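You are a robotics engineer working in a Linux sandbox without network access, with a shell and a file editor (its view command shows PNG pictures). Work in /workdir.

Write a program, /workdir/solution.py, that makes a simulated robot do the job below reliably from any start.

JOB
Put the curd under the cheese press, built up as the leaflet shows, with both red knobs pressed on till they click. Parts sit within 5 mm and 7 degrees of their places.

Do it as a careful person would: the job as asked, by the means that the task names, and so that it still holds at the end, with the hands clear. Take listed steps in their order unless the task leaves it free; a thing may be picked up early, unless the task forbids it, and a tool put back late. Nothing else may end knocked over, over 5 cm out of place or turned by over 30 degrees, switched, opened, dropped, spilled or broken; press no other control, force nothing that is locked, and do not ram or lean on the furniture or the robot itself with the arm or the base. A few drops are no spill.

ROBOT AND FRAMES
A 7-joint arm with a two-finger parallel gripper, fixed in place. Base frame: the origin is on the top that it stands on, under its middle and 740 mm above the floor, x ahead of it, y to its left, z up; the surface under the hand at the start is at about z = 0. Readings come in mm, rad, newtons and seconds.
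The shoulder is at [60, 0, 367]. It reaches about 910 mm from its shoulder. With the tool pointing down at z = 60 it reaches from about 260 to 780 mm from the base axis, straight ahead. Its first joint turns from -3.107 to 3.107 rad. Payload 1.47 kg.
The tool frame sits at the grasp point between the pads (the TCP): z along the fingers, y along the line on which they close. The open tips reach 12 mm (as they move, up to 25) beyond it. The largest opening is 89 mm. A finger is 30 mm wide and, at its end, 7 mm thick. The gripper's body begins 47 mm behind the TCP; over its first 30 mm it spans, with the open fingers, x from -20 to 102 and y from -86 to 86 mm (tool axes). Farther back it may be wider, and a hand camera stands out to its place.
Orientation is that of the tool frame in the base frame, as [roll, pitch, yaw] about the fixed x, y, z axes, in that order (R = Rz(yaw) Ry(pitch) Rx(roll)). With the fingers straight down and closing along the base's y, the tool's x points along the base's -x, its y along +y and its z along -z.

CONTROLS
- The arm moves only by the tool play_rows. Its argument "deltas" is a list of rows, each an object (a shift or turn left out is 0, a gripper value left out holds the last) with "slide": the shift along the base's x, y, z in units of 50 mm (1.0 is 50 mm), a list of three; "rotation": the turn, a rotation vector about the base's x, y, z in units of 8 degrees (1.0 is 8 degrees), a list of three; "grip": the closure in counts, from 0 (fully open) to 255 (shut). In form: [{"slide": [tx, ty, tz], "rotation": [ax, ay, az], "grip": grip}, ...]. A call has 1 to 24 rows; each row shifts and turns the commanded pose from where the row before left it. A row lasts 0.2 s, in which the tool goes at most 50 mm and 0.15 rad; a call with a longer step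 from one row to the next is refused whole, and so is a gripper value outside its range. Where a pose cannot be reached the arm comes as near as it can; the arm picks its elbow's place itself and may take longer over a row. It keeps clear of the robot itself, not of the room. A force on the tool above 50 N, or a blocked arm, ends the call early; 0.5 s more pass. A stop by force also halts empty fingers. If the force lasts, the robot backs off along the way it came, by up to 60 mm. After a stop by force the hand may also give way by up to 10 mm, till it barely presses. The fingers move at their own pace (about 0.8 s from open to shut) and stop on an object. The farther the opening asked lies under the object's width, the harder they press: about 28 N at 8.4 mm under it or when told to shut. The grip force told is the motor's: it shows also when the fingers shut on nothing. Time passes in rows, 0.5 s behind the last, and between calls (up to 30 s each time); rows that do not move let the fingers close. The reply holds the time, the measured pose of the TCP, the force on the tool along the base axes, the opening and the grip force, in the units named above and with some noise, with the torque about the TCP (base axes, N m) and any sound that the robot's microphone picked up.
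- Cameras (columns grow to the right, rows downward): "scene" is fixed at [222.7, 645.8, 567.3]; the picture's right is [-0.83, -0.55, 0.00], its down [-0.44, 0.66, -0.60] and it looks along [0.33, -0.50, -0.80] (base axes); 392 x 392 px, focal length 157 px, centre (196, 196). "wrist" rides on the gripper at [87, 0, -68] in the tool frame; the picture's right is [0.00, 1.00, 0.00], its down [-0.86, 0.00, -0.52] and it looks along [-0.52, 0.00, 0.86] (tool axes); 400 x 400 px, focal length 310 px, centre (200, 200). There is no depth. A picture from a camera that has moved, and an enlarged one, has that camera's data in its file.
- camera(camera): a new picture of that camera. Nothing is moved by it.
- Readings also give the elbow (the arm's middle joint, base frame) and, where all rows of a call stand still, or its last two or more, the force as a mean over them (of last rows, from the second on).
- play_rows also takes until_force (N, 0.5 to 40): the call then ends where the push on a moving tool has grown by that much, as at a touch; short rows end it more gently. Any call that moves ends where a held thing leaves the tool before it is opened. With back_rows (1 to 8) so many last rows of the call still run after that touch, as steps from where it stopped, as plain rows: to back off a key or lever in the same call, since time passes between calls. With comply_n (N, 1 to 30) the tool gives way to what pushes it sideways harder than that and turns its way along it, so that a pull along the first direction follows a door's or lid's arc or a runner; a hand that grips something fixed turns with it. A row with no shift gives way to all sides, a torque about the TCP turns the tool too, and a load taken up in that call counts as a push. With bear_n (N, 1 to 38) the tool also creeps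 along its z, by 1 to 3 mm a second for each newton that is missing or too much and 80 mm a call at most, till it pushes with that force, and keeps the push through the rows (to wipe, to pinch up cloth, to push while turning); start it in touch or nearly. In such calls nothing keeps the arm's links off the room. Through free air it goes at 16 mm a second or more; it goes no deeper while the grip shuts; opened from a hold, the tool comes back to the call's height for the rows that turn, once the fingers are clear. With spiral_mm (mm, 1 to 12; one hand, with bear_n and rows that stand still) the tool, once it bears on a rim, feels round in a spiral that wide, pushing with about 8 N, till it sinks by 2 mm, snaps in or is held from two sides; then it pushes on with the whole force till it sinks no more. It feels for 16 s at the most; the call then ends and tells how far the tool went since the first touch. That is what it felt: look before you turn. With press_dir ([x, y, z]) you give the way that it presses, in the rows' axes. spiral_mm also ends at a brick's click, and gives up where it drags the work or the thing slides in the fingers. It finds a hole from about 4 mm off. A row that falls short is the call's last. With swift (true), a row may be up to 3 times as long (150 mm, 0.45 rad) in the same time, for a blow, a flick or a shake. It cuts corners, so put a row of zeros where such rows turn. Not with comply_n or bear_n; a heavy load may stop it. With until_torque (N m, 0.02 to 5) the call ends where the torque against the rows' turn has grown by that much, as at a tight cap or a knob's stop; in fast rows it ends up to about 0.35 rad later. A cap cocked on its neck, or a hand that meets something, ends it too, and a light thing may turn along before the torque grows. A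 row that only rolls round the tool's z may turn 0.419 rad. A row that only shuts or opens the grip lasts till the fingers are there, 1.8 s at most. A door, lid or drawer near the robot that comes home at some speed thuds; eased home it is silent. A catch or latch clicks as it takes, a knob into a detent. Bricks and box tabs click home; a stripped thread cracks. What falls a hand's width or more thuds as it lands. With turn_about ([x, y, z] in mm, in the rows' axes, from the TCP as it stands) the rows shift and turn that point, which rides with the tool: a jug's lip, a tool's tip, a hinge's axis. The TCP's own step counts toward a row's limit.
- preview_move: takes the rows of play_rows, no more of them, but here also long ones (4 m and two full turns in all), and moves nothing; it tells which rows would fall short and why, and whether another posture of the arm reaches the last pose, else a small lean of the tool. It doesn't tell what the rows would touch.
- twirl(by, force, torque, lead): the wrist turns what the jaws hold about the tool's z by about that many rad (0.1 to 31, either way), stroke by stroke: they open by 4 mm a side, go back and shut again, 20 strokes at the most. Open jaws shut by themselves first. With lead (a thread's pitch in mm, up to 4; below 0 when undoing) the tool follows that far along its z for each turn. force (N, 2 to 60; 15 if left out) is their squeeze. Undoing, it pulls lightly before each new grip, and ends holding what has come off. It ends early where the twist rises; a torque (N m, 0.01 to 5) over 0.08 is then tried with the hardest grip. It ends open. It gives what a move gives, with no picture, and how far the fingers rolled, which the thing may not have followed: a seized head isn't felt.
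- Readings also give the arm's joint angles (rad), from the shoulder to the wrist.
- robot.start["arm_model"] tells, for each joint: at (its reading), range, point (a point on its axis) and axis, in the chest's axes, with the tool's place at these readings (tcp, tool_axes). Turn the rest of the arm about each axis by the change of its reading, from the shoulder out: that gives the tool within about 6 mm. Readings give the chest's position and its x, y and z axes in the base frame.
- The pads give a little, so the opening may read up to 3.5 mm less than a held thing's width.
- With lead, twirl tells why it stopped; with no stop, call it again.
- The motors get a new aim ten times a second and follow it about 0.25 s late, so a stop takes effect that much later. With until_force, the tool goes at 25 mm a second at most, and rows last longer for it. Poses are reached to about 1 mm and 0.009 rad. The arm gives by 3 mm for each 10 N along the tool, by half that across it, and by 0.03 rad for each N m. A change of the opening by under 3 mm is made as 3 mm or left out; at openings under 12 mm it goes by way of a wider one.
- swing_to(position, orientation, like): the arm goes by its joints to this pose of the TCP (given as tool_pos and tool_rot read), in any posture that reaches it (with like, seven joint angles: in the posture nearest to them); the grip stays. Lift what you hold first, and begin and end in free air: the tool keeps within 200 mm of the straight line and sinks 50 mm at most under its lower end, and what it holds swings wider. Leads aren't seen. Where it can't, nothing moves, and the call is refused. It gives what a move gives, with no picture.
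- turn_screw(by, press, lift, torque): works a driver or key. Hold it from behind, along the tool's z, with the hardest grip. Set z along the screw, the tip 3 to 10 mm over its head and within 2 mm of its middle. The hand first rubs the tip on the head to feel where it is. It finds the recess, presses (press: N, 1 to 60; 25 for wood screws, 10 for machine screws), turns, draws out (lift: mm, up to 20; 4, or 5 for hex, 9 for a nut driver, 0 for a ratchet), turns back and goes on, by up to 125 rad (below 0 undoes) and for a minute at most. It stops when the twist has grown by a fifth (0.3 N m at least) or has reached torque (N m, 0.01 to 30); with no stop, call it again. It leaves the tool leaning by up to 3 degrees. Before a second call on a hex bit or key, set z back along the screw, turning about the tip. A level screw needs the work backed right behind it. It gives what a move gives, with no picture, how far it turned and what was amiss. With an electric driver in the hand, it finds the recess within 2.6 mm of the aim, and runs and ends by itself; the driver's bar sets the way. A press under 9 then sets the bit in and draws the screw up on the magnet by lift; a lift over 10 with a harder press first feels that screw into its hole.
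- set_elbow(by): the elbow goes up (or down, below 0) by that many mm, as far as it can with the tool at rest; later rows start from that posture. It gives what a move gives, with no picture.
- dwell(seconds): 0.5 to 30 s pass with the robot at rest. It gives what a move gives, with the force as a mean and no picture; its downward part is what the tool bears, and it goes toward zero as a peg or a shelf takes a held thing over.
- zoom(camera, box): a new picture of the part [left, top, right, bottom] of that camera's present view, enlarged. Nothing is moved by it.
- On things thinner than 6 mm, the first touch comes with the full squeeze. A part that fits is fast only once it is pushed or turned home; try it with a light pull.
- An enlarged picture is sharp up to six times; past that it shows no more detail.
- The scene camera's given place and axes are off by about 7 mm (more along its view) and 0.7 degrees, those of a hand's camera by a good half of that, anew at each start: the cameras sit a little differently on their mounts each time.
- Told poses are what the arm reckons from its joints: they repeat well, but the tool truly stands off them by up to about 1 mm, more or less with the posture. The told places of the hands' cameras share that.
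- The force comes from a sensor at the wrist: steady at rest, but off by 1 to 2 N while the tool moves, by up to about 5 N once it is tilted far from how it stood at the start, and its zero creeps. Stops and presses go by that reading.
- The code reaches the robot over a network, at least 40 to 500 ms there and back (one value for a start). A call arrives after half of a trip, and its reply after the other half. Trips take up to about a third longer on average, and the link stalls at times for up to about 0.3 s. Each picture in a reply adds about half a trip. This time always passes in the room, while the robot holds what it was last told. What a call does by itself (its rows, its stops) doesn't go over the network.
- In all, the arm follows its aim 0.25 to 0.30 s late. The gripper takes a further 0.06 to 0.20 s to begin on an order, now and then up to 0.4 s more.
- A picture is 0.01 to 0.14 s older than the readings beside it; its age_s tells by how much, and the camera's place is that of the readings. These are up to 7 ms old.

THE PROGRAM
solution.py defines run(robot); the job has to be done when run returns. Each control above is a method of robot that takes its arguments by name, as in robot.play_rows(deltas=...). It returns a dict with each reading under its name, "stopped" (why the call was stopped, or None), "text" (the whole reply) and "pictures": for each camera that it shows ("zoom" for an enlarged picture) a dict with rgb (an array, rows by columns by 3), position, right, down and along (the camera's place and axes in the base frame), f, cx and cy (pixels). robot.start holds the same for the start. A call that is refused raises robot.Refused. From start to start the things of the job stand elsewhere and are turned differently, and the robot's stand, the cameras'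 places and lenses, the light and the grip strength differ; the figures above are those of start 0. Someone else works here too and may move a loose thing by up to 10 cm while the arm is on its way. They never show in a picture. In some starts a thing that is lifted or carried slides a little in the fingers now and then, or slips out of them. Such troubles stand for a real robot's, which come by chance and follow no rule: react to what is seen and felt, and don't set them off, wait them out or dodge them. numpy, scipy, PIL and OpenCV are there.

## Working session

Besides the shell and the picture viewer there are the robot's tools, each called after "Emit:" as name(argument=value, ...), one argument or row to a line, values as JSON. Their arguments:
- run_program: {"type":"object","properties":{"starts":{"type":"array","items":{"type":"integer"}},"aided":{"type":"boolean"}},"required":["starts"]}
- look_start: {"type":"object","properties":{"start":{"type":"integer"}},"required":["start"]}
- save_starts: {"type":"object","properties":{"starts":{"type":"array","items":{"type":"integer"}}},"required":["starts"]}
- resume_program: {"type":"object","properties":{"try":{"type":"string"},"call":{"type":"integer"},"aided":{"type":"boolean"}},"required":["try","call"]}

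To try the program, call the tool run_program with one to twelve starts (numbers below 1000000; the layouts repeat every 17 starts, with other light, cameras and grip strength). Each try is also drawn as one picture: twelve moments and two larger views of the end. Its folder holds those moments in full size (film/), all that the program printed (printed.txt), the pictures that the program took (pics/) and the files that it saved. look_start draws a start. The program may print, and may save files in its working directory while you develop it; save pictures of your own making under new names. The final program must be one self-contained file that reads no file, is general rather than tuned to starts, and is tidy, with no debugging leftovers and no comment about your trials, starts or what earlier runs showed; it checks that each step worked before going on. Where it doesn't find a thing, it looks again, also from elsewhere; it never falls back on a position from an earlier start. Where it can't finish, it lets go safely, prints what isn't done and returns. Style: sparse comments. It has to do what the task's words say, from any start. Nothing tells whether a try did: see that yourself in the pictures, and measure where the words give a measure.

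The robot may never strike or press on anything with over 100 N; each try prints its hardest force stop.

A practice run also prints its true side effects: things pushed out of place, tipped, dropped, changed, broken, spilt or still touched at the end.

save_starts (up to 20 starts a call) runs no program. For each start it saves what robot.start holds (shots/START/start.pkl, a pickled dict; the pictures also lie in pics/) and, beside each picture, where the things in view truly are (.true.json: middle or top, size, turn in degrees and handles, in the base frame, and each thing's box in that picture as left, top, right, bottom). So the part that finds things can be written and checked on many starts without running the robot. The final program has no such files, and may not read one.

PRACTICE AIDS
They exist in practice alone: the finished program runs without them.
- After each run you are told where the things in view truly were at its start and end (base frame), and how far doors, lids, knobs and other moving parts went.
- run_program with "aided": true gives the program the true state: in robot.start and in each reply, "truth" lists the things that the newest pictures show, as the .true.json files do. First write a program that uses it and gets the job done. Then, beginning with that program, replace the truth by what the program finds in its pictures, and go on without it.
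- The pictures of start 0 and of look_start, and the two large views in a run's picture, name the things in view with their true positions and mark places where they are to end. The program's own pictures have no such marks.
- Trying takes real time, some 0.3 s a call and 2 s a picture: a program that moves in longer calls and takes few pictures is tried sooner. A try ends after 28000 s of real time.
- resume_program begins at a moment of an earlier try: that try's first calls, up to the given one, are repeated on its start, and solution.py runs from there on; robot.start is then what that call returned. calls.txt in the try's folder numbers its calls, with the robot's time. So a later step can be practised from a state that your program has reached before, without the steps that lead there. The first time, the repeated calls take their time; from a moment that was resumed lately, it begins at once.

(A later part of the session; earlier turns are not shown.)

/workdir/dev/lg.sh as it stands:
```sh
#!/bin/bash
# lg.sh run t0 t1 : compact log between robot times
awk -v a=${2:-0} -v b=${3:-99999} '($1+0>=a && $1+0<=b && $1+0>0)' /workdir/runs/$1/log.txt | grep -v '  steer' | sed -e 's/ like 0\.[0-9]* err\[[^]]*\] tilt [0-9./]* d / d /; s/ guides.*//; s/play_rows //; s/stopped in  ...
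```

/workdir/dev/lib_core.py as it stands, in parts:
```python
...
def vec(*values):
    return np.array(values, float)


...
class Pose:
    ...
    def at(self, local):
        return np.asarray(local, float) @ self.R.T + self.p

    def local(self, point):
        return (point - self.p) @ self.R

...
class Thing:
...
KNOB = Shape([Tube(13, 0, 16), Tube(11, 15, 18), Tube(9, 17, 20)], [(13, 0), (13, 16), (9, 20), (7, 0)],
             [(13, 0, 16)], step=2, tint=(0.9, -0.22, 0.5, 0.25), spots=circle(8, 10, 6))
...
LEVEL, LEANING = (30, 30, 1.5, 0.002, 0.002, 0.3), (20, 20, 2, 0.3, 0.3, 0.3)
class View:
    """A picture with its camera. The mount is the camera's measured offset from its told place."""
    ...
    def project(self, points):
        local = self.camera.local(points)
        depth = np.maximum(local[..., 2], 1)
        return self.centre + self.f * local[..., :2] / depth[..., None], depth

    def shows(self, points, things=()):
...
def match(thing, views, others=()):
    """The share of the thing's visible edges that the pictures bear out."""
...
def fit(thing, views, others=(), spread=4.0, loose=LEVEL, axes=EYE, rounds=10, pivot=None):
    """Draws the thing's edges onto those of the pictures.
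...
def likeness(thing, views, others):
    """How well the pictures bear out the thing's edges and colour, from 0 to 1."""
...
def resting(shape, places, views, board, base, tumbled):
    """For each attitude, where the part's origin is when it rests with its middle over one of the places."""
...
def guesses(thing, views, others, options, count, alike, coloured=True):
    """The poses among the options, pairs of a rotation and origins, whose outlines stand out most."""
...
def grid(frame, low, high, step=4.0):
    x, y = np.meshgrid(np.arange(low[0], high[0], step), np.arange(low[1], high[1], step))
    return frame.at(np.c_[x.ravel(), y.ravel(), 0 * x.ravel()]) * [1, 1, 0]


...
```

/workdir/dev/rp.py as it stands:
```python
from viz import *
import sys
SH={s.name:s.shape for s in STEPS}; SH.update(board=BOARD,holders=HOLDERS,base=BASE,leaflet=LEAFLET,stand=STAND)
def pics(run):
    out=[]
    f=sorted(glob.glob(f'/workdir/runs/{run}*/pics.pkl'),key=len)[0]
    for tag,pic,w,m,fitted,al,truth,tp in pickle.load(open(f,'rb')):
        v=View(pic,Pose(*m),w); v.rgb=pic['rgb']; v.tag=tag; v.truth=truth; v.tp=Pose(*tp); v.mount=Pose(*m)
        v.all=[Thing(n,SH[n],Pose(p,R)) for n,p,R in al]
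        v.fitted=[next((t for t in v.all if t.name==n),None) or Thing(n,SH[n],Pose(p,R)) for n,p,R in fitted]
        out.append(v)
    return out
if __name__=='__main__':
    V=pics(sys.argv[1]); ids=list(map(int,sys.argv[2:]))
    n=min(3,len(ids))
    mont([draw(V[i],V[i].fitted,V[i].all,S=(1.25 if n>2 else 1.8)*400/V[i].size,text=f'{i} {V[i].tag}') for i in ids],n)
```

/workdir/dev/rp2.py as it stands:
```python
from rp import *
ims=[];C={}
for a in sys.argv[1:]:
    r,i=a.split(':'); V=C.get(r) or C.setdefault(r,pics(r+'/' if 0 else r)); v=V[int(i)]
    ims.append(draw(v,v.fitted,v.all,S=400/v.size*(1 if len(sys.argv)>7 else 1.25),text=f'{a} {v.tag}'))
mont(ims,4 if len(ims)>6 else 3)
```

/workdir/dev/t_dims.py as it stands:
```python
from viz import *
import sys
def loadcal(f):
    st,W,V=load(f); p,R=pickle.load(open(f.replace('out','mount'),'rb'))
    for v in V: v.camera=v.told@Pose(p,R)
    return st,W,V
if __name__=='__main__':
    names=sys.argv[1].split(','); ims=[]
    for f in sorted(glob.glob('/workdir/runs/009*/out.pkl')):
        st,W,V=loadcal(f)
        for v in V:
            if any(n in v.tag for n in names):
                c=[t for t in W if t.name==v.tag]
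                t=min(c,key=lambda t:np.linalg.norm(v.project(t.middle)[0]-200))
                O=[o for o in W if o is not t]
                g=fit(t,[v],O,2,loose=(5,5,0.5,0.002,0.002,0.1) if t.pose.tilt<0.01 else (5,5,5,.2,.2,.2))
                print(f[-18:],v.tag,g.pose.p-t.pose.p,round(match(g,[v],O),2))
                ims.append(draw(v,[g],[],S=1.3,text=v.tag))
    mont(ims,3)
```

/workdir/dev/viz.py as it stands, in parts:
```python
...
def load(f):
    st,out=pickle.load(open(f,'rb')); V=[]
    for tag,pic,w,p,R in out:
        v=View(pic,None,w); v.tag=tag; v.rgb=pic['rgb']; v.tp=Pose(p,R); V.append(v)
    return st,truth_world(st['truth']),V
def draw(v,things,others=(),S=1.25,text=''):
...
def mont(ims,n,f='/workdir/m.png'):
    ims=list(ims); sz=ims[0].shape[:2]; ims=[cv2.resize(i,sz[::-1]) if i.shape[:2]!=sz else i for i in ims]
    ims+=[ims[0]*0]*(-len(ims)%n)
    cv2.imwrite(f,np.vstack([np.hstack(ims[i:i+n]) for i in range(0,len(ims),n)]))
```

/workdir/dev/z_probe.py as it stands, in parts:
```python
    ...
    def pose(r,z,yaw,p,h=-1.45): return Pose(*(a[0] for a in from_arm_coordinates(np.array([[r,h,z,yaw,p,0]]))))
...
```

```bash
cd /workdir/dev; cat truthworld.py; cat t_plan2.py; cat t_find.py; python - <<'E'
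import pickle,numpy as np
L=pickle.load(open('layouts.pkl','rb'));print(type(L),len(L))
k=list(L)[0] if isinstance(L,dict) else 0
print(str(L[k])[:1500])
E
```

```text
SHAPES={'cheese press base':BASE,'guide rod':ROD,'whey dish':DISH,'draining rack':RACK,'curd hoop':HOOP,'press follower':FOLLOWER,'pressing bar':PRESS_BAR,'large iron weight':LARGE,'medium iron weight':MEDIUM,'small iron weight':SMALL,'top tie bar':TIE_BAR,'rod end knob':KNOB}
def truth_world(L):
    out=[]
    base=[t for t in L if t['name']=='cheese press base'][0]; rods=[t for t in L if t['name']=='guide rod']
    yaw=np.radians(base['yaw'])
    if len(rods)==2:
        d=np.array(rods[1]['centre'])-rods[0]['centre']; yaw=np.arctan2(d[1],d[0])
    F=Pose(base['centre'][:2]+[0],spin(yaw)); out.append(Thing('board',BOARD,F))
    for t in L:
        if t['name'] in SHAPES:
            sh=SHAPES[t['name']]; R=spin(np.radians(t['yaw'])); c=np.array(t['centre'])
            if t['tilt']:
                l=F.local(c); o=np.array([max(abs(l[0])-390,0)*np.sign(l[0]),max(l[1]-100,0)+min(l[1]+220,0),0])
                o=F.R@unit(o+[0,1e-6,0]); a=np.radians(t['tilt']); R=leaning_to(o*np.sin(a)+UP*np.cos(a))@R
            out.append(Thing(t['name'],sh,Pose(c-R@sh.middle,R)))
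        elif 'leaflet' in t['name']:
            R=spin(np.radians(t['yaw'])); out.append(Thing('leaflet',LEAFLET,Pose(np.array(t['centre'])*[1,1,0]-R@[0,96,0],R)))
    return out+[Thing('holders',HOLDERS,F)]
from t_why import *
import time
for s in map(int,sys.argv[1:]):
    W,board,base,parts,goals=setup(s); o=f'{s}'; t0=time.time()
    fixed=[t for t in W if t not in parts]; moved=set()
    def world(k,j): return fixed+[p.moved_to(g) if n<k else p for n,(p,g) in enumerate(zip(parts,goals)) if n!=j]
    def stage(j,k):
        global o
        p=parts[j]; t1=time.time()
        g=better_place(p,Picks(p,world(k,j)),free_spots(p.shape,board,world(k,j)+world(j,j)),j in moved)
        if not g: o+=f' |@{k} p{j} none {time.time()-t1:.0f}s'; return False
        moved.add(j)
        o+=f' |@{k} p{j} t{np.degrees(p.pose.tilt):.0f}>{np.degrees(g.goal.tilt):.0f} c{g.cost:.0f} w{g.hold.width:.0f} a{g.hold.aside:.0f} hand{np.degrees(np.arcsin(g.tool.R[2,0])):.0f}>{np.degrees(np.arcsin((g.goal@g.hold.tool).R[2,0])):.0f} at{np.round(board.pose.local(g.goal.p)[:2])} {time.time()-t1:.0f}s'
        t=g.goal.tilt; m=g.goal.at(p.shape.middle)*[1,1,0]
        if t<1: p.pose=Pose(m+[0,0,14],spin(g.goal.yaw))
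        elif t>2.5: p.pose=Pose(m+[0,0,14+p.shape.height],hand_turn(0))
        else: R=leaning_to(unit(g.goal.axis*[1,1,0])); p.pose=Pose(m+[0,0,14+p.shape.width]-R@p.shape.middle,R)
        return True
    for k,st in enumerate(STEPS):
        if k in(4,5,6,7):
            for j in range(k+1,13):
                late=Picks(parts[j],world(j,j)).ease()
                if late>11 and j not in moved:
                    c=[Picks(parts[j],world(n,j)).ease() for n in range(k,min(8,j))]
                    if c[0]+5<late and c[0]<min(c)+1: o+=f' [{np.round(c)} {late:.0f}]'; stage(j,k)
        for n in range(5):
            p=parts[k]; g=Picks(p,world(k,k)).towards(lookalikes(p.shape,goals[k]),st.guided+25,st.pitches)
            if g:
                if g.cost>13: o+=f' |p{k} direct c{g.cost:.0f} p{np.degrees(g.hold.pitch):.0f} a{g.hold.aside:.0f}'
                break
            if not stage(k,k): o+=f' FAIL{k}'; break
        parts[k].pose=goals[k]
    print(o,f'{time.time()-t0:.0f}s',flush=True)
from t_dims import *
import time
for f in sorted(glob.glob('/workdir/runs/0*/mount.pkl')):
    if len(sys.argv)>1 and not any(f'start{a}/' in f for a in sys.argv[1:]): continue
    st,W,V=loadcal(f.replace('mount','out')); board=W[0]; base=[t for t in W if t.shape is BASE][0]
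    F=[v for v in V if v.tag=='far']
    known=[board,Thing('stand',STAND,Pose())]+[t for t in W if t.shape in(BASE,ROD,PRESS_BAR,TIE_BAR,LEAFLET)]
    places=grid(board.pose,(-520,-255),(560,260)); o=f[-20:-10]
    for sh in (DISH,HOOP,RACK,FOLLOWER,LARGE,MEDIUM,SMALL,KNOB,KNOB):
        t0=time.time()
        sc,g=search(Thing('x',sh),F,known,resting(sh,places,F,board,base,sh is KNOB))
        if g is None: o+=' | none'; continue
        t=min([t for t in W if t.shape is sh],key=lambda t:np.linalg.norm(t.middle-g.middle)); known.append(g)
        o+=f" | {t.name.split()[-1 if 'iron' not in t.name else 0][:4]} {sc:.2f} e{np.linalg.norm(t.middle-g.middle):.1f} {np.degrees(g.pose.tilt):.0f}/{np.degrees(t.pose.tilt):.0f} {time.time()-t0:.0f}s"
        Z=[v for v in V if v.tag==t.name and np.linalg.norm(v.project(t.middle)[0]-200)<60]
        if Z:
            K=[k for k in known if k is not g]
            sc,g=search(g,Z,K,resting(sh,grid(Pose(g.middle),(-12,-12),(13,13),2),Z,board,base,sh is KNOB))
            o+=f" Z {sc:.2f} e{np.linalg.norm(t.middle-g.middle):.1f} {np.degrees(g.pose.tilt):.0f}" if g else ' Z none'
        if sh is RACK: o+=f' y{np.degrees(wrap(2*(g.pose.yaw-t.pose.yaw))/2):.0f}'
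    print(o,flush=True)
<class 'dict'> 17
[{'name': 'cheese press base', 'centre': [378.0, 384.0, 42.0], 'size': [240.0, 150.0, 55.0], 'yaw': 90.0, 'tilt': 0, 'foot_top_z': [14.0, 69.0], 'box': [160, 186, 229, 257]}, {'name': 'guide rod', 'centre': [312.0, 180.0, 143.0], 'size': [16.0, 16.0, 257.0], 'yaw': 90.0, 'tilt': 0, 'foot_top_z': [14.0, 271.0], 'box': [234, 144, 252, 193]}, {'name': 'guide rod', 'centre': [315.0, 590.0, 143.0], 'size': [16.0, 16.0, 257.0], 'yaw': 90.0, 'tilt': 0, 'foot_top_z': [14.0, 271.0], 'box': [164, 248, 180, 280]}, {'name': 'whey dish', 'centre': [270.0, 74.0, 23.0], 'size': [112.0, 112.0, 20.0], 'yaw': 80.0, 'tilt': 14, 'foot_top_z': [-3.0, 48.0], 'box': [241, 171, 265, 193]}, {'name': 'draining rack', 'centre': [574.0, 68.0, 27.0], 'size': [103.0, 103.0, 26.0], 'yaw': -1.0, 'tilt': 0, 'foot_top_z': [14.0, 40.0], 'box': [189, 149, 209, 165]}, {'name': 'curd hoop', 'centre': [409.0, 93.0, 52.0], 'size': [90.0, 90.0, 75.0], 'yaw': 3.0, 'tilt': 0, 'foot_top_z': [14.0, 89.0], 'box': [215, 156, 235, 180]}, {'name': 'press follower', 'centre': [523.0, 292.0, 44.0], 'size': [80.0, 80.0, 59.0], 'yaw': -105.0, 'tilt': 0, 'foot_top_z': [14.0, 73.0], 'box': [172, 177, 190, 196]}, {'name': 'pressing bar', 'centre': [421.0, 719.0, 62.0], 'size': [236.0, 48.0, 76.0], 'yaw': 180.0, 'tilt': 0, 'foot_top_z': [24.0, 100.0], 'box': [84, 263, 156, 337]}, {'name': 'large iron weight', 'centre': [492.0, 628.0, 25.0], 'size': [58.0, 58.0, 22.0], 'yaw': 90.0, 'tilt': 0, 'foot_top_z': [14.0, 36.0], 'box': [116,
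```

```bash
cd /workdir; cat dev/viz.py; python - <<'E'
import cv2,numpy as np,glob
fs=[f'runs/019_start20/pics/{n:03d}_wrist.png' for n in (8,10,13,15,19,22)]
ims=[cv2.imread(f) for f in fs]
cv2.imwrite('m.png',np.vstack([np.hstack(ims[:3]),np.hstack(ims[3:])]))
E
grep -n "survey" runs/019_start20/log.txt | cut -c1-400
```

```text
from lib import *
import pickle,glob
np.set_printoptions(suppress=True,precision=2,linewidth=150)
def load(f):
    st,out=pickle.load(open(f,'rb')); V=[]
    for tag,pic,w,p,R in out:
        v=View(pic,None,w); v.tag=tag; v.rgb=pic['rgb']; v.tp=Pose(p,R); V.append(v)
    return st,truth_world(st['truth']),V
def draw(v,things,others=(),S=1.25,text=''):
    im=cv2.resize(np.ascontiguousarray(v.rgb[...,::-1]),None,fx=S,fy=S,interpolation=cv2.INTER_CUBIC)
    for t in things:
        P,T=visible_edges(t,v,[o for o in others if o is not t])
        if not len(P): continue
        P=t.pose.at(P); q=edge_pull(v,P,T@t.pose.R.T,0.5)[3]
        for (a,b),qq in zip((v.project(P)[0]+0.5)*S-0.5,q):
            cv2.circle(im,(int(round(a*8)),int(round(b*8))),8,(0,255,0) if qq>0.4 else (255,0,255),-1,cv2.LINE_AA,3)
    cv2.putText(im,text,(3,14),0,0.5,(0,255,255),1,cv2.LINE_AA)
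    return im
def mont(ims,n,f='/workdir/m.png'):
    ims=list(ims); sz=ims[0].shape[:2]; ims=[cv2.resize(i,sz[::-1]) if i.shape[:2]!=sz else i for i in ims]
    ims+=[ims[0]*0]*(-len(ims)%n)
    cv2.imwrite(f,np.vstack([np.hstack(ims[i:i+n]) for i in range(0,len(ims),n)]))
1:  75.6 survey mount [ 3.6  1.1 -2.2] ['second knob'] [('first knob', [75.0, -115.0, 27.0], 0)]
```

View /workdir/m.png

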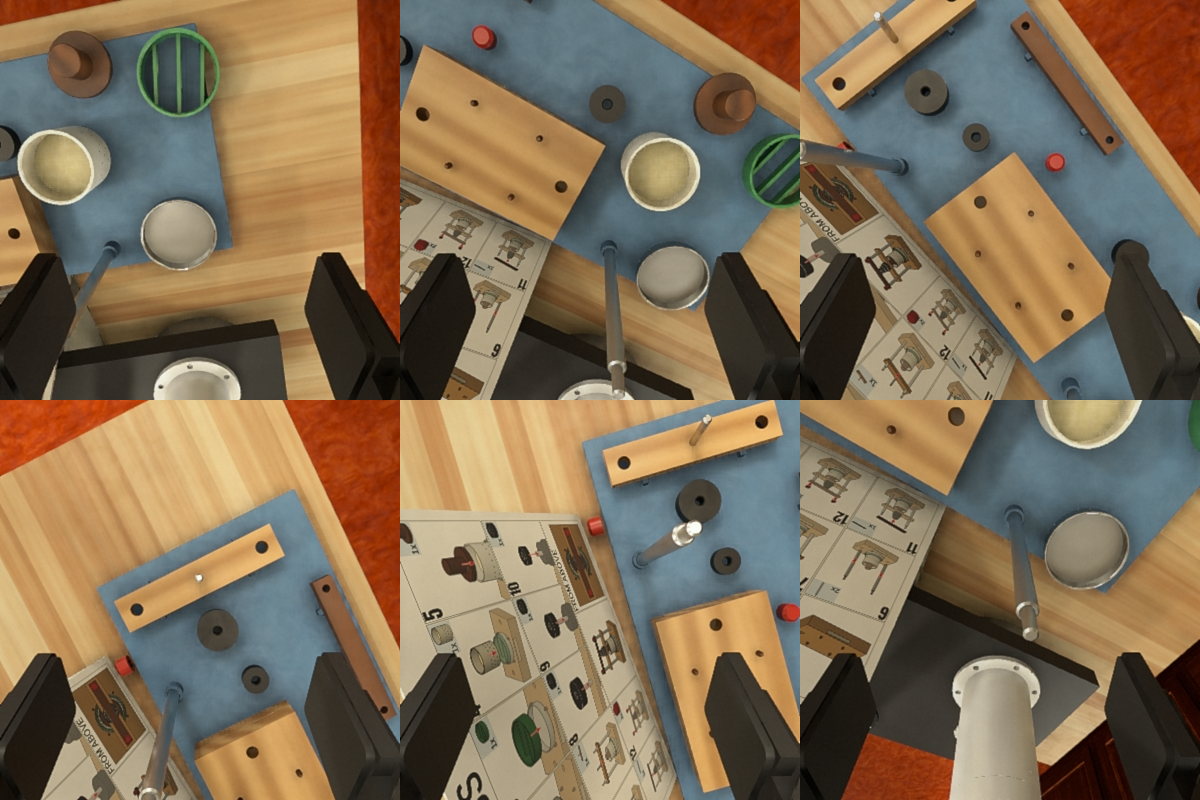

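```bash
cd /workdir/dev; cat > t_miss.py <<'E'
from rp import *
import json,time
from PIL import Image
def loadpic(run,n,cam='wrist'):
    d=json.load(open(f'/workdir/runs/{run}/pics/{n:03d}_{cam}.json')); return d,np.array(Image.open(f'/workdir/runs/{run}/pics/{n:03d}_{cam}.png').convert('RGB'))
if __name__=='__main__':
    run='019_start20'
    d,rgb=loadpic(run,8); print(d)
    S=pickle.load(open(f'/workdir/runs/{run}/states.pkl','rb')); s=S[min(S)]; print(min(S),[t[0] for t in s['things']])
E
python t_miss.py
```

```text
{'position': [458.3, -70.7, 451.7], 'right': [-0.1765, -0.9843, 0.002], 'down': [-0.9409, 0.1693, 0.2935], 'along': [-0.2893, 0.0499, -0.9559], 'f': 309.7, 'cx': 200.0, 'cy': 200.0, 'age_s': 0.048}
25 ['stand', 'board', 'holders', 'base', 'leaflet', 'whey dish', 'draining rack', 'curd hoop', 'follower', 'first guide rod', 'second guide rod', 'pressing bar', 'large weight', 'medium weight', 'small weight', 'tie bar', 'first knob']
```

```bash
cd /workdir/dev; cat > t_miss.py <<'E'
from rp import *
import json,time,os
from PIL import Image
def overview(run):
    S=pickle.load(open(f'/workdir/runs/{run}/states.pkl','rb')); s=S[min(S)]; mount=Pose(*s['mount'])
    W=[Thing(n,SH[n],Pose(p,R)) for n,p,R in s['things']]; V=[]
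    for f in sorted(glob.glob(f'/workdir/runs/{run}/pics/*_wrist.json'))[1:7]:
        d=json.load(open(f)); d['rgb']=np.array(Image.open(f[:-4]+'png').convert('RGB')); v=View(d,mount,88.8); v.rgb=d['rgb']; V.append(v)
    return W,V
if __name__=='__main__':
    W,V=overview('019_start20'); board,base=W[1],W[3]
    part=Thing('k',KNOB); places=grid(board.pose,(-540,-255),(560,270))
    t0=time.time(); G=guesses(part,V,W,resting(KNOB,places,V,board,base,True),12,4); print(time.time()-t0)
    for g in G:
        near=[v for v in V if v.shows(g.pose.at(KNOB.skin)).mean()>0.15]
        f=fit(g,near,W,3,LEANING,rounds=8); print(g.middle,np.degrees(g.pose.tilt).round(),f.middle,round(likeness(f,near,W),2),round(match(f,near,W),2),len(near))
    places=grid(Pose((221,570,0)),(-12,-12),(13,13),2); print(board.pose.local(vec(221,570,0)))
    G=guesses(part,V,W,resting(KNOB,places,V,board,base,True),12,12); print(len(G)); best=(0,)
    for g in G:
        near=[v for v in V if v.shows(g.pose.at(KNOB.skin)).mean()>0.15]
        f=fit(g,near,W,3,LEANING,rounds=8); print(g.middle,np.degrees(g.pose.tilt).round(),f.middle,round(likeness(f,near,W),2),round(match(f,near,W),2),len(near))
        best=max(best,(likeness(f,near,W),f),key=lambda a:a[0])
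    f=best[1]; ims=[]
    for v in V:
        uv=v.project(f.middle)[0].astype(int)
        if (uv>0).all() and (uv<400).all():
            im=draw(v,[f,W[4]],W,S=6); im=cv2.copyMakeBorder(im,240,240,240,240,0); ims.append(im[uv[1]*6:uv[1]*6+480,uv[0]*6:uv[0]*6+480])
    mont(ims,3)
E
python t_miss.py
```

```text
1.1500813961029053
[221.12 568.77  15.71] 37.0 [219.4  569.95  15.85] 0.27 0.27 3
[221.12 568.77  13.46] 134.0 [219.21 569.79  13.93] 0.26 0.26 3
[221.12 568.77  13.46] 134.0 [219.6  569.59  14.36] 0.25 0.25 3
[221.12 568.77  15.71] 37.0 [220.98 569.74  16.65] 0.24 0.24 3
[269.23 113.12   1.48]
12
[221.   570.    15.71] 37.0 [219.37 569.96  15.84] 0.27 0.27 3
[221. 570.  10.] 0.0 [220.66 570.52  10.77] 0.24 0.24 3
[221. 570.  10.] 180.0 [220.78 570.11   9.63] 0.25 0.25 3
[221.   570.    15.71] 37.0 [220.99 569.72  16.66] 0.24 0.24 3
[223.   570.    15.25] 32.0 [220.85 569.84  16.25] 0.24 0.24 3
[221.   570.    15.71] 37.0 [219.39 569.91  15.78] 0.27 0.27 3
[221.   568.    13.46] 134.0 [219.79 569.42  14.64] 0.25 0.25 3
[221.   568.    13.46] 134.0 [219.86 569.3   14.73] 0.26 0.26 3
[219.  570.   12.8] 90.0 [218.97 570.19  13.09] 0.38 0.38 3
[219.   568.    13.46] 134.0 [219.11 568.86  13.84] 0.26 0.26 3
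[221.   570.    15.71] 37.0 [221.26 568.16  16.2 ] 0.24 0.24 3
[223.   570.    15.12] 32.0 [221.55 569.33  15.18] 0.28 0.28 3
```

View /workdir/m.png

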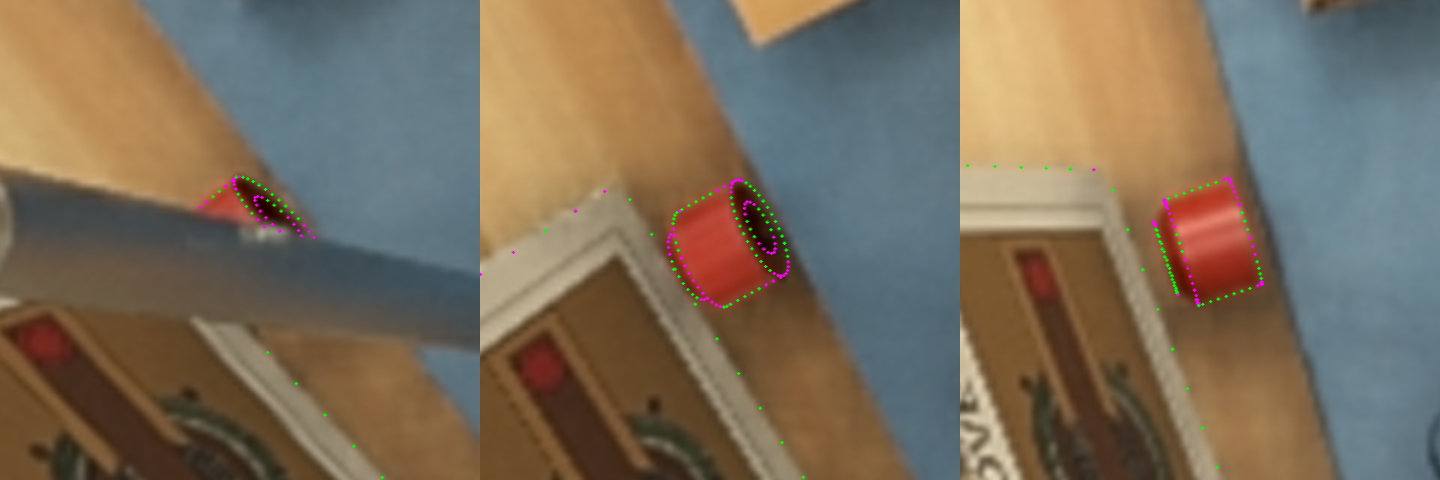

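```bash
cd /workdir/dev; ./lg.sh 019_start23 60 200 230 | head -60
```

```text
 85.6 confirm True pic0 like 0.67 err[0.7 0.7 -0.4] tilt 13.7/13
 96.2 confirm True pic1 like 0.80 err[-0.8 0.4 -0.3] tilt 133.6/134
 96.2 survey mount [-1.2 -1.8 2.1] [] [('whey dish', [-328.0, 109.0, 24.0], 14), ('first knob', [217.0, -14.0, 26.0], 0), ('second knob', [246.0, 127.0, 15.0], 134)]
 96.2 PICK whey dish #31
 108.5 confirm True pic2 like 0.68 err[0.8 0.7 -0.3] tilt 13.9/13
 117.2 picked #39 direct=True cost 8 pitch -22 aside 5 width 3.5 force [0.1 0.4 -1.2]
 126.4 held True pic3 like 0.40 err[-0.6 1.9 13.3] tilt 6.2/11 d [0.5 -0.1 -4.1] [-0.3 -6.4 0.1]
 128.7 held True pic4 like 0.34 err[-1.3 0.6 7.8] tilt 0.3/10 d [-0. -0. 0.] [-0.1 0.3 0. ]
 130.3 # 46 row 8: touch F [0.5, -0.5, 1.5] w 2.9
 134.3 held False pic5 like 0.13 err[-2.1 1.4 13.4] tilt 0.2/11 d [0. 0. 0.] [0. 0. 0.]
 134.3 TROUBLE #48 it is not seen in the fingers ['fit_part', 'g', 'insert', 'line_up']
 145.0 held True pic6 d [0.1 -0. 3.6] [-0.2 -1.2 0.1]
 146.7 # 54 row 8: touch F [-0.2, 0.6, -0.3] w 2.0
 152.5 set aside at [-327.6 106.2 14. ] 14
 152.5 PICK whey dish #56
 155.6 confirm True pic7 like 0.69 err[0.2 0.5 -1.7] tilt 0.0/0
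 159.9 confirm True pic8 like 0.70 err[0.5 0.2 -1.6] tilt 0.0/0
 170.2 picked #67 direct=True cost 7 pitch -7 aside 2 width 3.5 force [0.1 0.3 -1.9]
 180.5 held False pic9 like 0.09 err[-3.6 -17.1 16.6] tilt 0.6/19 d [0. 0. 0.] [0. 0. 0.]
 180.5 TROUBLE #70 it is not seen in the fingers ['fit_part', 'g', 'insert', 'line_up']
 192.4 held False pic10 d [0. 0. 0.] [0. 0. 0.]
 194.0 # 76 row 6: touch F [0.3, 0.6, -1.0] w 1.5
 199.8 set aside at [-325.2 98.8 14.4] 0
 199.8 PICK whey dish #78
```

```bash
cd /workdir/dev; ./lg.sh 019_start23 199 260 230 | head -24; python rp2.py 019_start23:3 019_start23:4 019_start23:5 019_start23:9 019_start23:10 019_start23:12
```

```text
 199.8 set aside at [-325.2 98.8 14.4] 0
 199.8 PICK whey dish #78
 205.1 confirm True pic11 like 0.58 err[-1.9 -0.7 -2.1] tilt 0.0/0
 209.1 confirm True pic12 like 0.66 err[-0.1 0.6 -1.6] tilt 0.0/0
 219.2 picked #88 direct=True cost 9 pitch 7 aside -2 width 4.8 force [0.2 0.4 -1.6]
 229.5 held True pic13 like 0.50 err[0.2 0.4 0.6] tilt 0.6/1 d [0.2 -0.1 -1.2] [0. -0.5 -0. ]
 231.4 held True pic14 like 0.60 err[-0.3 1. 0.9] tilt 0.1/1 d [0. -0. -0.2] [0. -0.1 -0. ]
 236.0 # 99 row 13: touch F [0.3, 0.2, 0.2] w 4.8
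 239.5 inserted [0.3 0.2 0.3] [0.3 0.2 0.2]
 242.7 offset 0.9 pic15 like 0.62 err[0.1 1.2 0.2] tilt 0.4/0 off [0.7 -0.2 0.5]
 242.7 PICK draining rack #102
 250.4 confirm True pic16 like 0.80 err[0.6 0.9 -0.2] tilt 0.0/0
 259.0 picked #110 direct=True cost 7 pitch 0 aside 0 width 4.8 force [0.5 0.3 -1.1]
```

View /workdir/m.png

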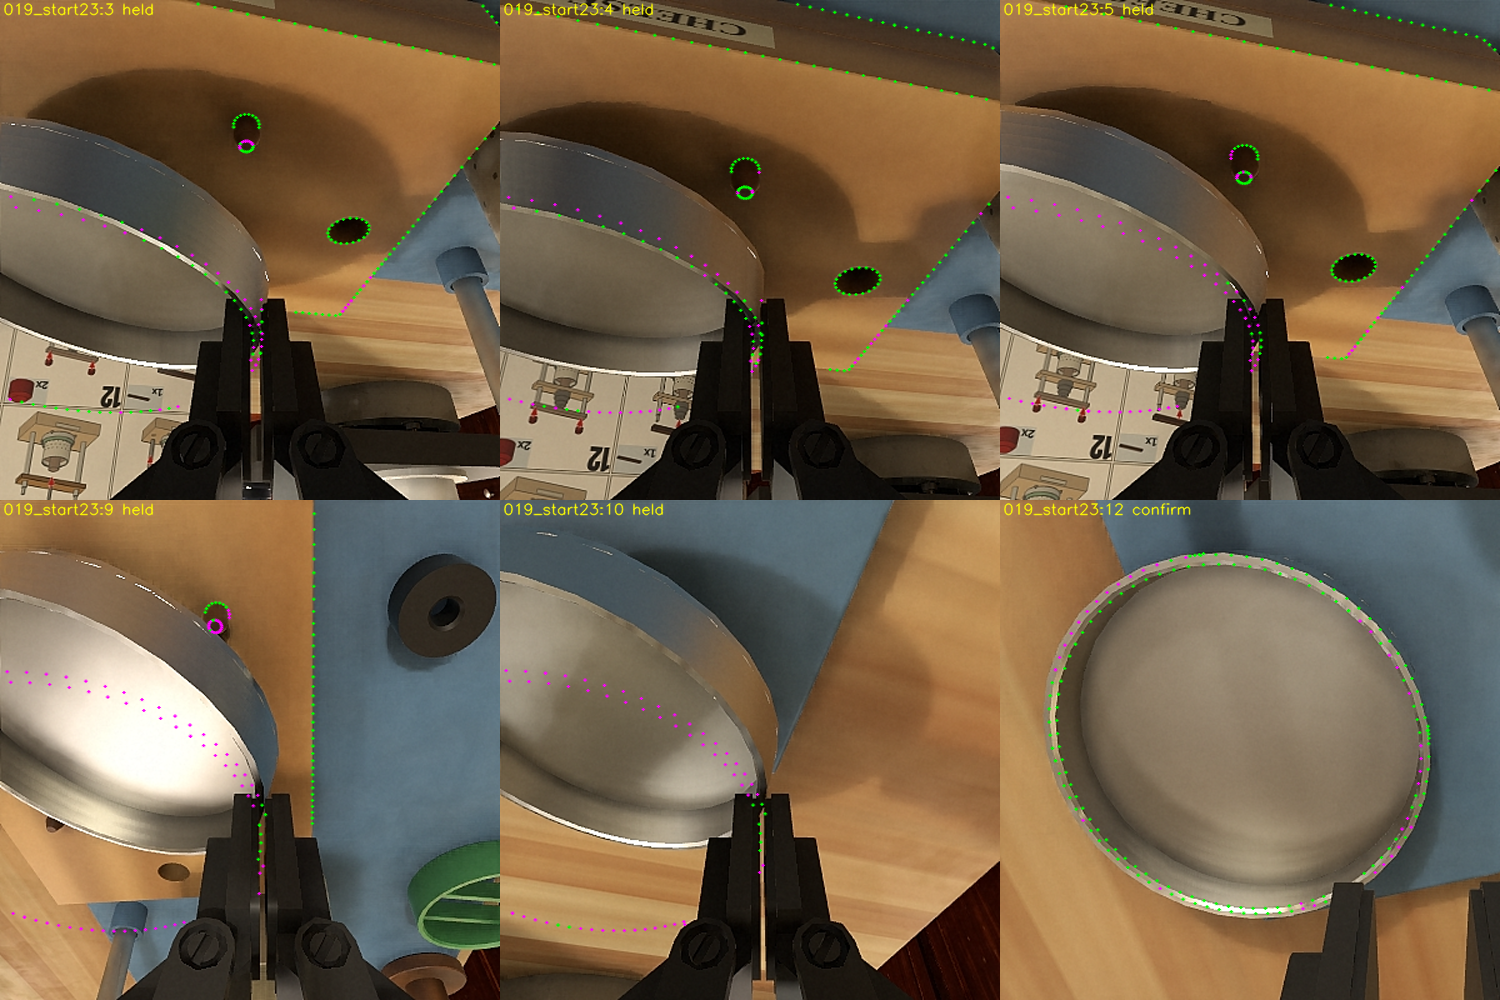

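```bash
cd /workdir/runs; for r in 01[1-9]*; do [ -f $r/log.txt ] && awk -v r=$r '/PICK/{d=($0~/whey/)} d&&/picked/{p=$0;n=1} d&&/  held/&&n{n=0; sub(/.*cost/,"cost",p); sub(/force.*/,"",p); h=$0; sub(/.*like/,"like",h); sub(/guides.*/,"",h); print r,p,h}' $r/log.txt | sed 's/  */ /g' | cut -c1-170; done; echo; awk '/PICK/{n=$3" "$4} /picked/{f=1;p=$0; sub(/.*pitch/,"pitch",p); sub(/force.*/,"",p)} /  held/&&f{f=0;h=$0; sub(/.* d /,"d ",h); sub(/guides.*/,"",h); print n,p,h}' 019_start23/log.txt | sed 's/  */ /g'
```

```text
011_start9 cost 7 pitch -15 aside 0 width 4.8 like 0.76 err[-0.31 0.41 -0.05] tilt 0.0/0 d [-0.91 -0.75 1.32] [ 0.72 -0.55 -0.19] 
012_start9 cost 7 pitch -15 aside 0 width 4.8 like 0.77 err[-0.1 0.4 0.5] tilt 0.0/0 d [ 0.5 0. -0.3] [ 0. 0. -0.] 
015_start10 cost 13 pitch 38 aside 0 width 4.0 like 0.71 err[ 0.8 0.5 -1.8] tilt 0.1/0 d [-2.8 0.1 -6.5] [ 0.3 -25.6 0.4] 
015_start10 cost 14 pitch 38 aside 0 width 2.8 like 0.72 err[ 0.7 0.4 -1.9] tilt 0.1/0 d [-13.3 -0.1 -0.2] [ 0.1 -7.3 0. ] 
015_start10 cost 7 pitch 0 aside 0 width 4.3 like 0.75 err[ 0.1 0.3 -1.8] tilt 0.1/0 d [-0.4 -0.1 1.5] [0.1 0.9 0. ] 
015_start12 cost 7 pitch -15 aside 0 width 4.5 like 0.59 err[-0.2 -0.3 -0.1] tilt 0.0/0 d [-3.1 0.1 1.1] [ 0.1 -1.6 -0. ] 
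015_start12 cost 5 pitch 0 aside 0 width 4.8 like 0.77 err[-0. 0.2 -0.1] tilt 0.0/0 d [ 0.3 -0.3 1.1] [-0. 0.4 0. ] 
015_start2 cost 9 pitch -22 aside 0 width 4.5 like 0.73 err[-0.8 1.3 -0.5] tilt 0.0/0 d [-2.8 0.2 1.8] [ 0.3 -1.9 -0.1] 
015_start3 cost 8 pitch -15 aside 0 width 3.6 like 0.70 err[-0.2 0.3 -0. ] tilt 0.0/0 d [ 0.3 -0. 1. ] [-0.2 -1.8 0. ] 
015_start4 cost 6 pitch 0 aside 0 width 4.3 like 0.77 err[ 0. -0.3 -0. ] tilt 0.0/0 d [-0.4 0. -0.9] [-0. 0.8 0. ] 
015_start7 cost 8 pitch -22 aside 0 width 4.8 like 0.67 err[-0.2 -0.2 -0.7] tilt 0.0/0 d [ 1.7 -0.1 -0.7] [-0.2 -1.3 0.1] 
017_start11 cost 7 pitch 7 aside -1 width 4.8 like 0.72 err[ 0.2 -1. -0.4] tilt 0.0/0 d [-1. -0. 7.8] [-0.1 -1.8 -0. ] 
017_start11 cost 8 pitch -22 aside 5 width 2.5 like 0.63 err[ 0.5 -0.7 -0.5] tilt 0.0/0 d [ 0.4 -0. 0.9] [-0.3 0.5 0.1] 
017_start15 cost 6 pitch 0 aside 0 width 4.4 like 0.79 err[ 0.1 0.1 -1. ] tilt 0.0/0 d [-0.1 0. 0.2] [-0.1 0.8 -0. ] 
017_start2 cost 9 pitch -22 aside 3 width 3.2 like 0.59 err[-0.6 1.4 -1.2] tilt 0.0/0 d [-0. -0. -0.] [-0.2 0.2 0.1] 
017_start6 cost 7 pitch -22 aside 5 width 3.2 like 0.70 err[ 0.2 -0.3 -0.7] tilt 0.0/0 d [-0.2 0.1 -0.4] [-0.2 -0.1 0.1] 
017_start7 cost 10 pitch -22 aside 5 width 3.5 like 0.62 err[-0.3 -0.2 -0.9] tilt 0.0/0 d [0.1 0. 0.2] [ 0.1 0. -0. ] 
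017_start8 cost 5 pitch 0 aside 0 width 4.0 like 0.72 err[ 0.1 -0.3 0.1] tilt 0.0/0 d [ 2. -0. -1.5] [-0.1 -0.1 -0. ] 
019_start13 cost 7 pitch -15 aside 3 width 4.8 like 0.66 err[ 0.1 0.1 -0.4] tilt 0.0/0 d [-2.1 0.1 0. ] [ 0.3 0.5 -0.1] 
019_start14 cost 9 pitch -30 aside 6 width 3.9 like 0.71 err[-0.1 -0.1 -1. ] tilt 0.0/0 d [0. 0.1 0.1] [ 0.5 0.4 -0.3] 
019_start20 cost 8 pitch -15 aside 3 width 4.0 like 0.59 err[-0.9 0.9 0.2] tilt 0.0/0 d [-0.2 -0.1 -0.6] [-0.6 0.2 0.1] 
019_start23 cost 8 pitch -22 aside 5 width 3.5 like 0.74 err[ 0.2 0.1 -0.8] tilt 0.0/0 d [ 0.5 -0.1 -4.1] [-0.3 -6.4 0.1] 
019_start23 cost 7 pitch -7 aside 2 width 3.5 like 0.61 err[ 0.2 0.2 -0.8] tilt 0.0/0 d [0. 0. 0.] [0. 0. 0.] 
019_start23 cost 9 pitch 7 aside -2 width 4.8 like 0.79 err[-0.1 0.3 -0.8] tilt 0.0/0 d [ 0.2 -0.1 -1.2] [ 0. -0.5 -0. ] 
019_start25 cost 6 pitch -7 aside 2 width 4.2 like 0.76 err[ 0.1 -0.5 -0.4] tilt 0.0/0 d [-0. -0.1 0.1] [ 0.1 0.2 -0. ] 
019_start32 cost 7 pitch -7 aside 2 width 4.8 like 0.71 err[-0.8 -0.6 -0.1] tilt 0.1/0 d [-0.2 -0.1 -2.1] [-0.1 1.3 0. ] 

whey dish pitch -22 aside 5 width 3.5 d [ 0.5 -0.1 -4.1] [-0.3 -6.4 0.1] 
whey dish pitch -7 aside 2 width 3.5 d [0. 0. 0.] [0. 0. 0.] 
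whey dish pitch 7 aside -2 width 4.8 d [ 0.2 -0.1 -1.2] [ 0. -0.5 -0. ] 
draining rack pitch 0 aside 0 width 4.8 d [-0.1 0.1 0.1] [-0. -0.2 -0.2] 
curd hoop pitch -7 aside 1 width 6.4 d [-0.2 -0.1 0.2] [ 0.2 -0. -0. ] 
follower #144 pitch 0 aside 0 width 35.2 d [0.2 0. 0.3] [-0. -0.2 -0. ] 
large weight pitch 22 aside 0 width 58.1 d [ 0.3 0.1 -0.2] [ 0. -0.2 0. ] 
first guide pitch -7 aside 0 width 15.6 d [-0.1 -0. -0.5] [ 0. 0.3 -0. ] 
second guide pitch 0 aside 0 width 16.1 d [-0.2 -0.2 0.3] [ 0.2 0. -0. ] 
pressing bar pitch 30 aside 0 width 9.9 d [-0.2 0. 0.1] [0.1 0.2 0.2] 
large weight pitch 0 aside 0 width 57.6 d [ 0. -0.2 -0.4] [-0.1 0. 0. ] 
medium weight pitch -22 aside 0 width 48.0 d [-0.1 -0.1 -0.4] [-0. -0.2 0. ] 
small weight pitch 0 aside 0 width 37.6 d [-0.3 -0.1 -0.8] [ 0.1 0.2 -0. ] 
tie bar pitch -22 aside 3 width 27.9 d [ 0. -0.1 0.2] [ 0. -0.1 -0.1] 
first knob pitch -15 aside 0 width 25.3 d [-0. 0.2 -0.5] [ 0. -0.1 -0. ] 
second knob pitch -128 aside 0 width 25.3 d [-0.3 -0. -0. ] [-0.1 0.8 -0.1] 
second knob pitch 68 aside -8 width 25.3 d [ 0.2 -0.1 -0.1] [0. 0.4 0.1] 
second knob pitch 0 aside 0 width 26.0 d [ 0. -0.1 -0.2] [ 0.1 -0. -0. ] 
```

```bash
cd /workdir/runs; for r in 019* 017_start{6,8,15}; do echo $r $(grep ' off [0-9]' $r/log.txt | tail -1 | cut -c8-); awk '/PICK/{n=$3} /  held/{h=$0} /inserted/{i=$0} /offset/&&n~/whey|drain|curd|foll/{sub(/.*inserted/,"",i); sub(/\] .*/,"]",i); sub(/ tilt.*/,"",h); sub(/.*err/,"",h); o=$0; sub(/.*err/,"",o); sub(/tilt [0-9./]*/,"",o); print "   ",n,"held err",h,"ins",i,"err",o}' $r/log.txt | sed 's/  */ /g'; done
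```

```text
019_start13 off 1 2 2 4 1 1 1 1 0 1 1 1 1
 whey held err [0.1 0.2 0.2] ins [ 1. 0.6 -0.1] err [ 0.4 0.4 -0.2] off [ 0. -1.1 -0.2]
 draining held err [ 0. 0.3 -0.4] ins [0.3 0.9 0.2] err [ 0.4 -0.4 -0.1] off [ 1.2 -1.1 -0.1]
 curd held err [ 0.1 -0.3 0.4] ins [ 0.6 -0.1 -0.2] err [ 1.1 0.2 -0.4] off [ 0.8 -1.7 0.1]
 follower held err [ 0.5 -0. 0.4] ins [0.4 0.5 0.5] err [-0.2 -0.9 -0.3] off [ 0.8 -1.5 0.2]
019_start14 off 1 1 2 2 1 1 1 1 1 1 0 1 1
 whey held err [-0.3 -0.2 -0.7] ins [0.6 0. 0. ] err [-0.2 0.5 -0.6] off [ 0.6 -0.6 -0. ]
 draining held err [ 0.4 0.1 -0.5] ins [-0.1 0.3 0.1] err [-0.7 0. -0.6] off [ 1.1 -0.1 -0. ]
 curd held err [-0.5 0.5 -0.3] ins [0.5 0.6 0. ] err [-0.4 0.5 -0.8] off [ 1.6 -0.4 0.3]
 follower held err [ 0.3 -0.2 0.2] ins [0.2 0.1 0.4] err [-0.1 0.2 -0.8] off [1.3 0.3 0.3]
019_start20 off 2 1 2 2 1 1 0 1 1 1 0 1 1
 whey held err [-1.1 3.1 3. ] ins [ 0.5 -0. -0.2] err [-0.2 1.3 0.4] off [-1.5 -0.8 -0.2]
 draining held err [-1. -0.2 0.3] ins [ 0. -0.1 -0.3] err [-1. 0.6 0.2] off [-1.2 -0.1 -0.5]
 curd held err [-1. 1.3 0.4] ins [ 0.7 -0.6 0. ] err [-0.8 1. 0.3] off [-0.8 -1.3 0.1]
 follower held err [-1.3 0.7 0.3] ins [0.4 0.8 0.3] err [-1.4 0.4 -0.1] off [ 0.6 -0.6 -0.3]
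019_start23 off 1 1 2 3 1 1 1 1 0 1 0 1 1
 whey held err [-0.3 1. 0.9] ins [0.3 0.2 0.3] err [0.1 1.2 0.2] off [ 0.7 -0.2 0.5]
 draining held err [-0.4 0.8 0. ] ins [ 1.3 -0.1 0.2] err [ 0. 1. -0.3] off [ 0.5 -1.1 0. ]
 curd held err [-0.2 -0. -0.3] ins [ 0.8 -0.1 0.5] err [ 0.2 1. -0.2] off [ 0.5 -2.3 0.5]
 follower held err [-0.4 0.7 -0.2] ins [0.1 0.1 0.7] err [-0.4 0.7 -0.6] off [ 0.2 -1.7 0.2]
019_start25 off 0 1 2 3 1 1 1 1 1 1 1 1 1
 whey held err [0. 0.4 1.2] ins [0.4 0.7 0.9] err [0.3 0.3 1.1] off [ 1. -0.3 1. ]
 draining held err [-0.4 -0.1 -0.3] ins [ 1.1 0.6 -0.1] err [ 0.1 0.1 -0.2] off [ 1.8 -1.1 -0.4]
 curd held err [-0.1 0.4 0.4] ins [0.7 0.9 0. ] err [ 0.3 -0.1 -0.2] off [ 1.7 -1.2 0.2]
 follower held err [-0.7 -0.5 0.3] ins [0.5 0.4 0.3] err [-0.7 0.3 -0.5] off [ 2. -1.3 -0.1]
019_start32 off 1 1 0 0 1 1 1 1 2 2 2 1 1
 whey held err [-1.1 -3.2 2.3] ins [ 0.4 -0.6 1.3] err [-0.1 -0.9 1.6] off [0.5 0.7 1.3]
 draining held err [-1. -0.7 -0.4] ins [ 0.1 -0.7 -0. ] err [-1.1 -0.6 0. ] off [ 0.5 0. -0.3]
 curd held err [-0.7 -1. 0.4] ins [-0.9 -0. 0.1] err [-0.7 -1.4 -0. ] off [-0.1 -0.8 0.1]
 follower held err [-1. -0.5 0.4] ins [-0. 1.1 0.8] err [-0.5 -0.2 -0.4] off [ 0. 1.4 -0.2]
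017_start6 off 1 1 2 1 1 1 1 1 ? ? 1 318
 whey held err [-0.9 -0.1 -0.3] ins [0.1 0.9 0.9] err [1.1 0.4 0.7] off [ 0.8 -0.9 0.9]
 draining held err [ 0. -0.6 -0.3] ins [0.2 0.3 0.3] err [ 0.5 -0.3 -0.3] off [ 1.1 -0.4 -0.1]
 curd held err [-0.7 -0.3 0.1] ins [-0.1 -0. -0. ] err [ 0. 0.6 -0.3] off [ 1. -0.9 0.4]
 follower held err [ 0. -0. 0.2] ins [-0.1 -0.1 0.6] err [ 0.1 -0.4 -0.6] off [0. 0.1 0.1]
017_start8 off 1 0 1 0 1 1 2 1 1 2 1 1
 whey held err [0.7 0.8 2. ] ins [0.5 1.4 0.8] err [0.2 0.1 1.7] off [ 0.5 -0.1 1.2]
 draining held err [-0.5 -0.5 0.2] ins [ 0.5 0.6 -0.4] err [ 0. -0.1 0.2] off [ 0.3 0.1 -0.4]
 curd held err [-0.2 -0.5 0.7] ins [ 0.5 -0.8 -0.3] err [0.5 0.3 0.2] off [-0.4 -0.4 0.1]
 follower held err [ 0.4 -0.3 0.3] ins [-0.2 -0.1 -0.1] err [-0.6 0.1 -0.4] off [-0.6 0.7 -0.4]
017_start15 off 0 0 0 1 1 1 1 1 2 1 0
 whey held err [ 0.4 -1.7 0. ] ins [ 0.7 -0.7 -0.6] err [ 0.1 -0.5 -1.1] off [ 0.1 0.6 -0.5]
 draining held err [-0.1 0.3 -0.6] ins [ 0.1 0.2 -0.2] err [ 0.1 0.1 -0.9] off [ 0.1 0.3 -0.4]
 curd held err [ 0.3 -0.6 -0.9] ins [ 0.5 -0.5 -0.1] err [ 0.5 -0.1 -0.9] off [ 0.5 -0. 0.2]
 follower held err [-0.3 0. -0.9] ins [0.5 0. 0.4] err [-0.4 0.4 -1.1] off [ 0.7 0.5 -0.1]
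```

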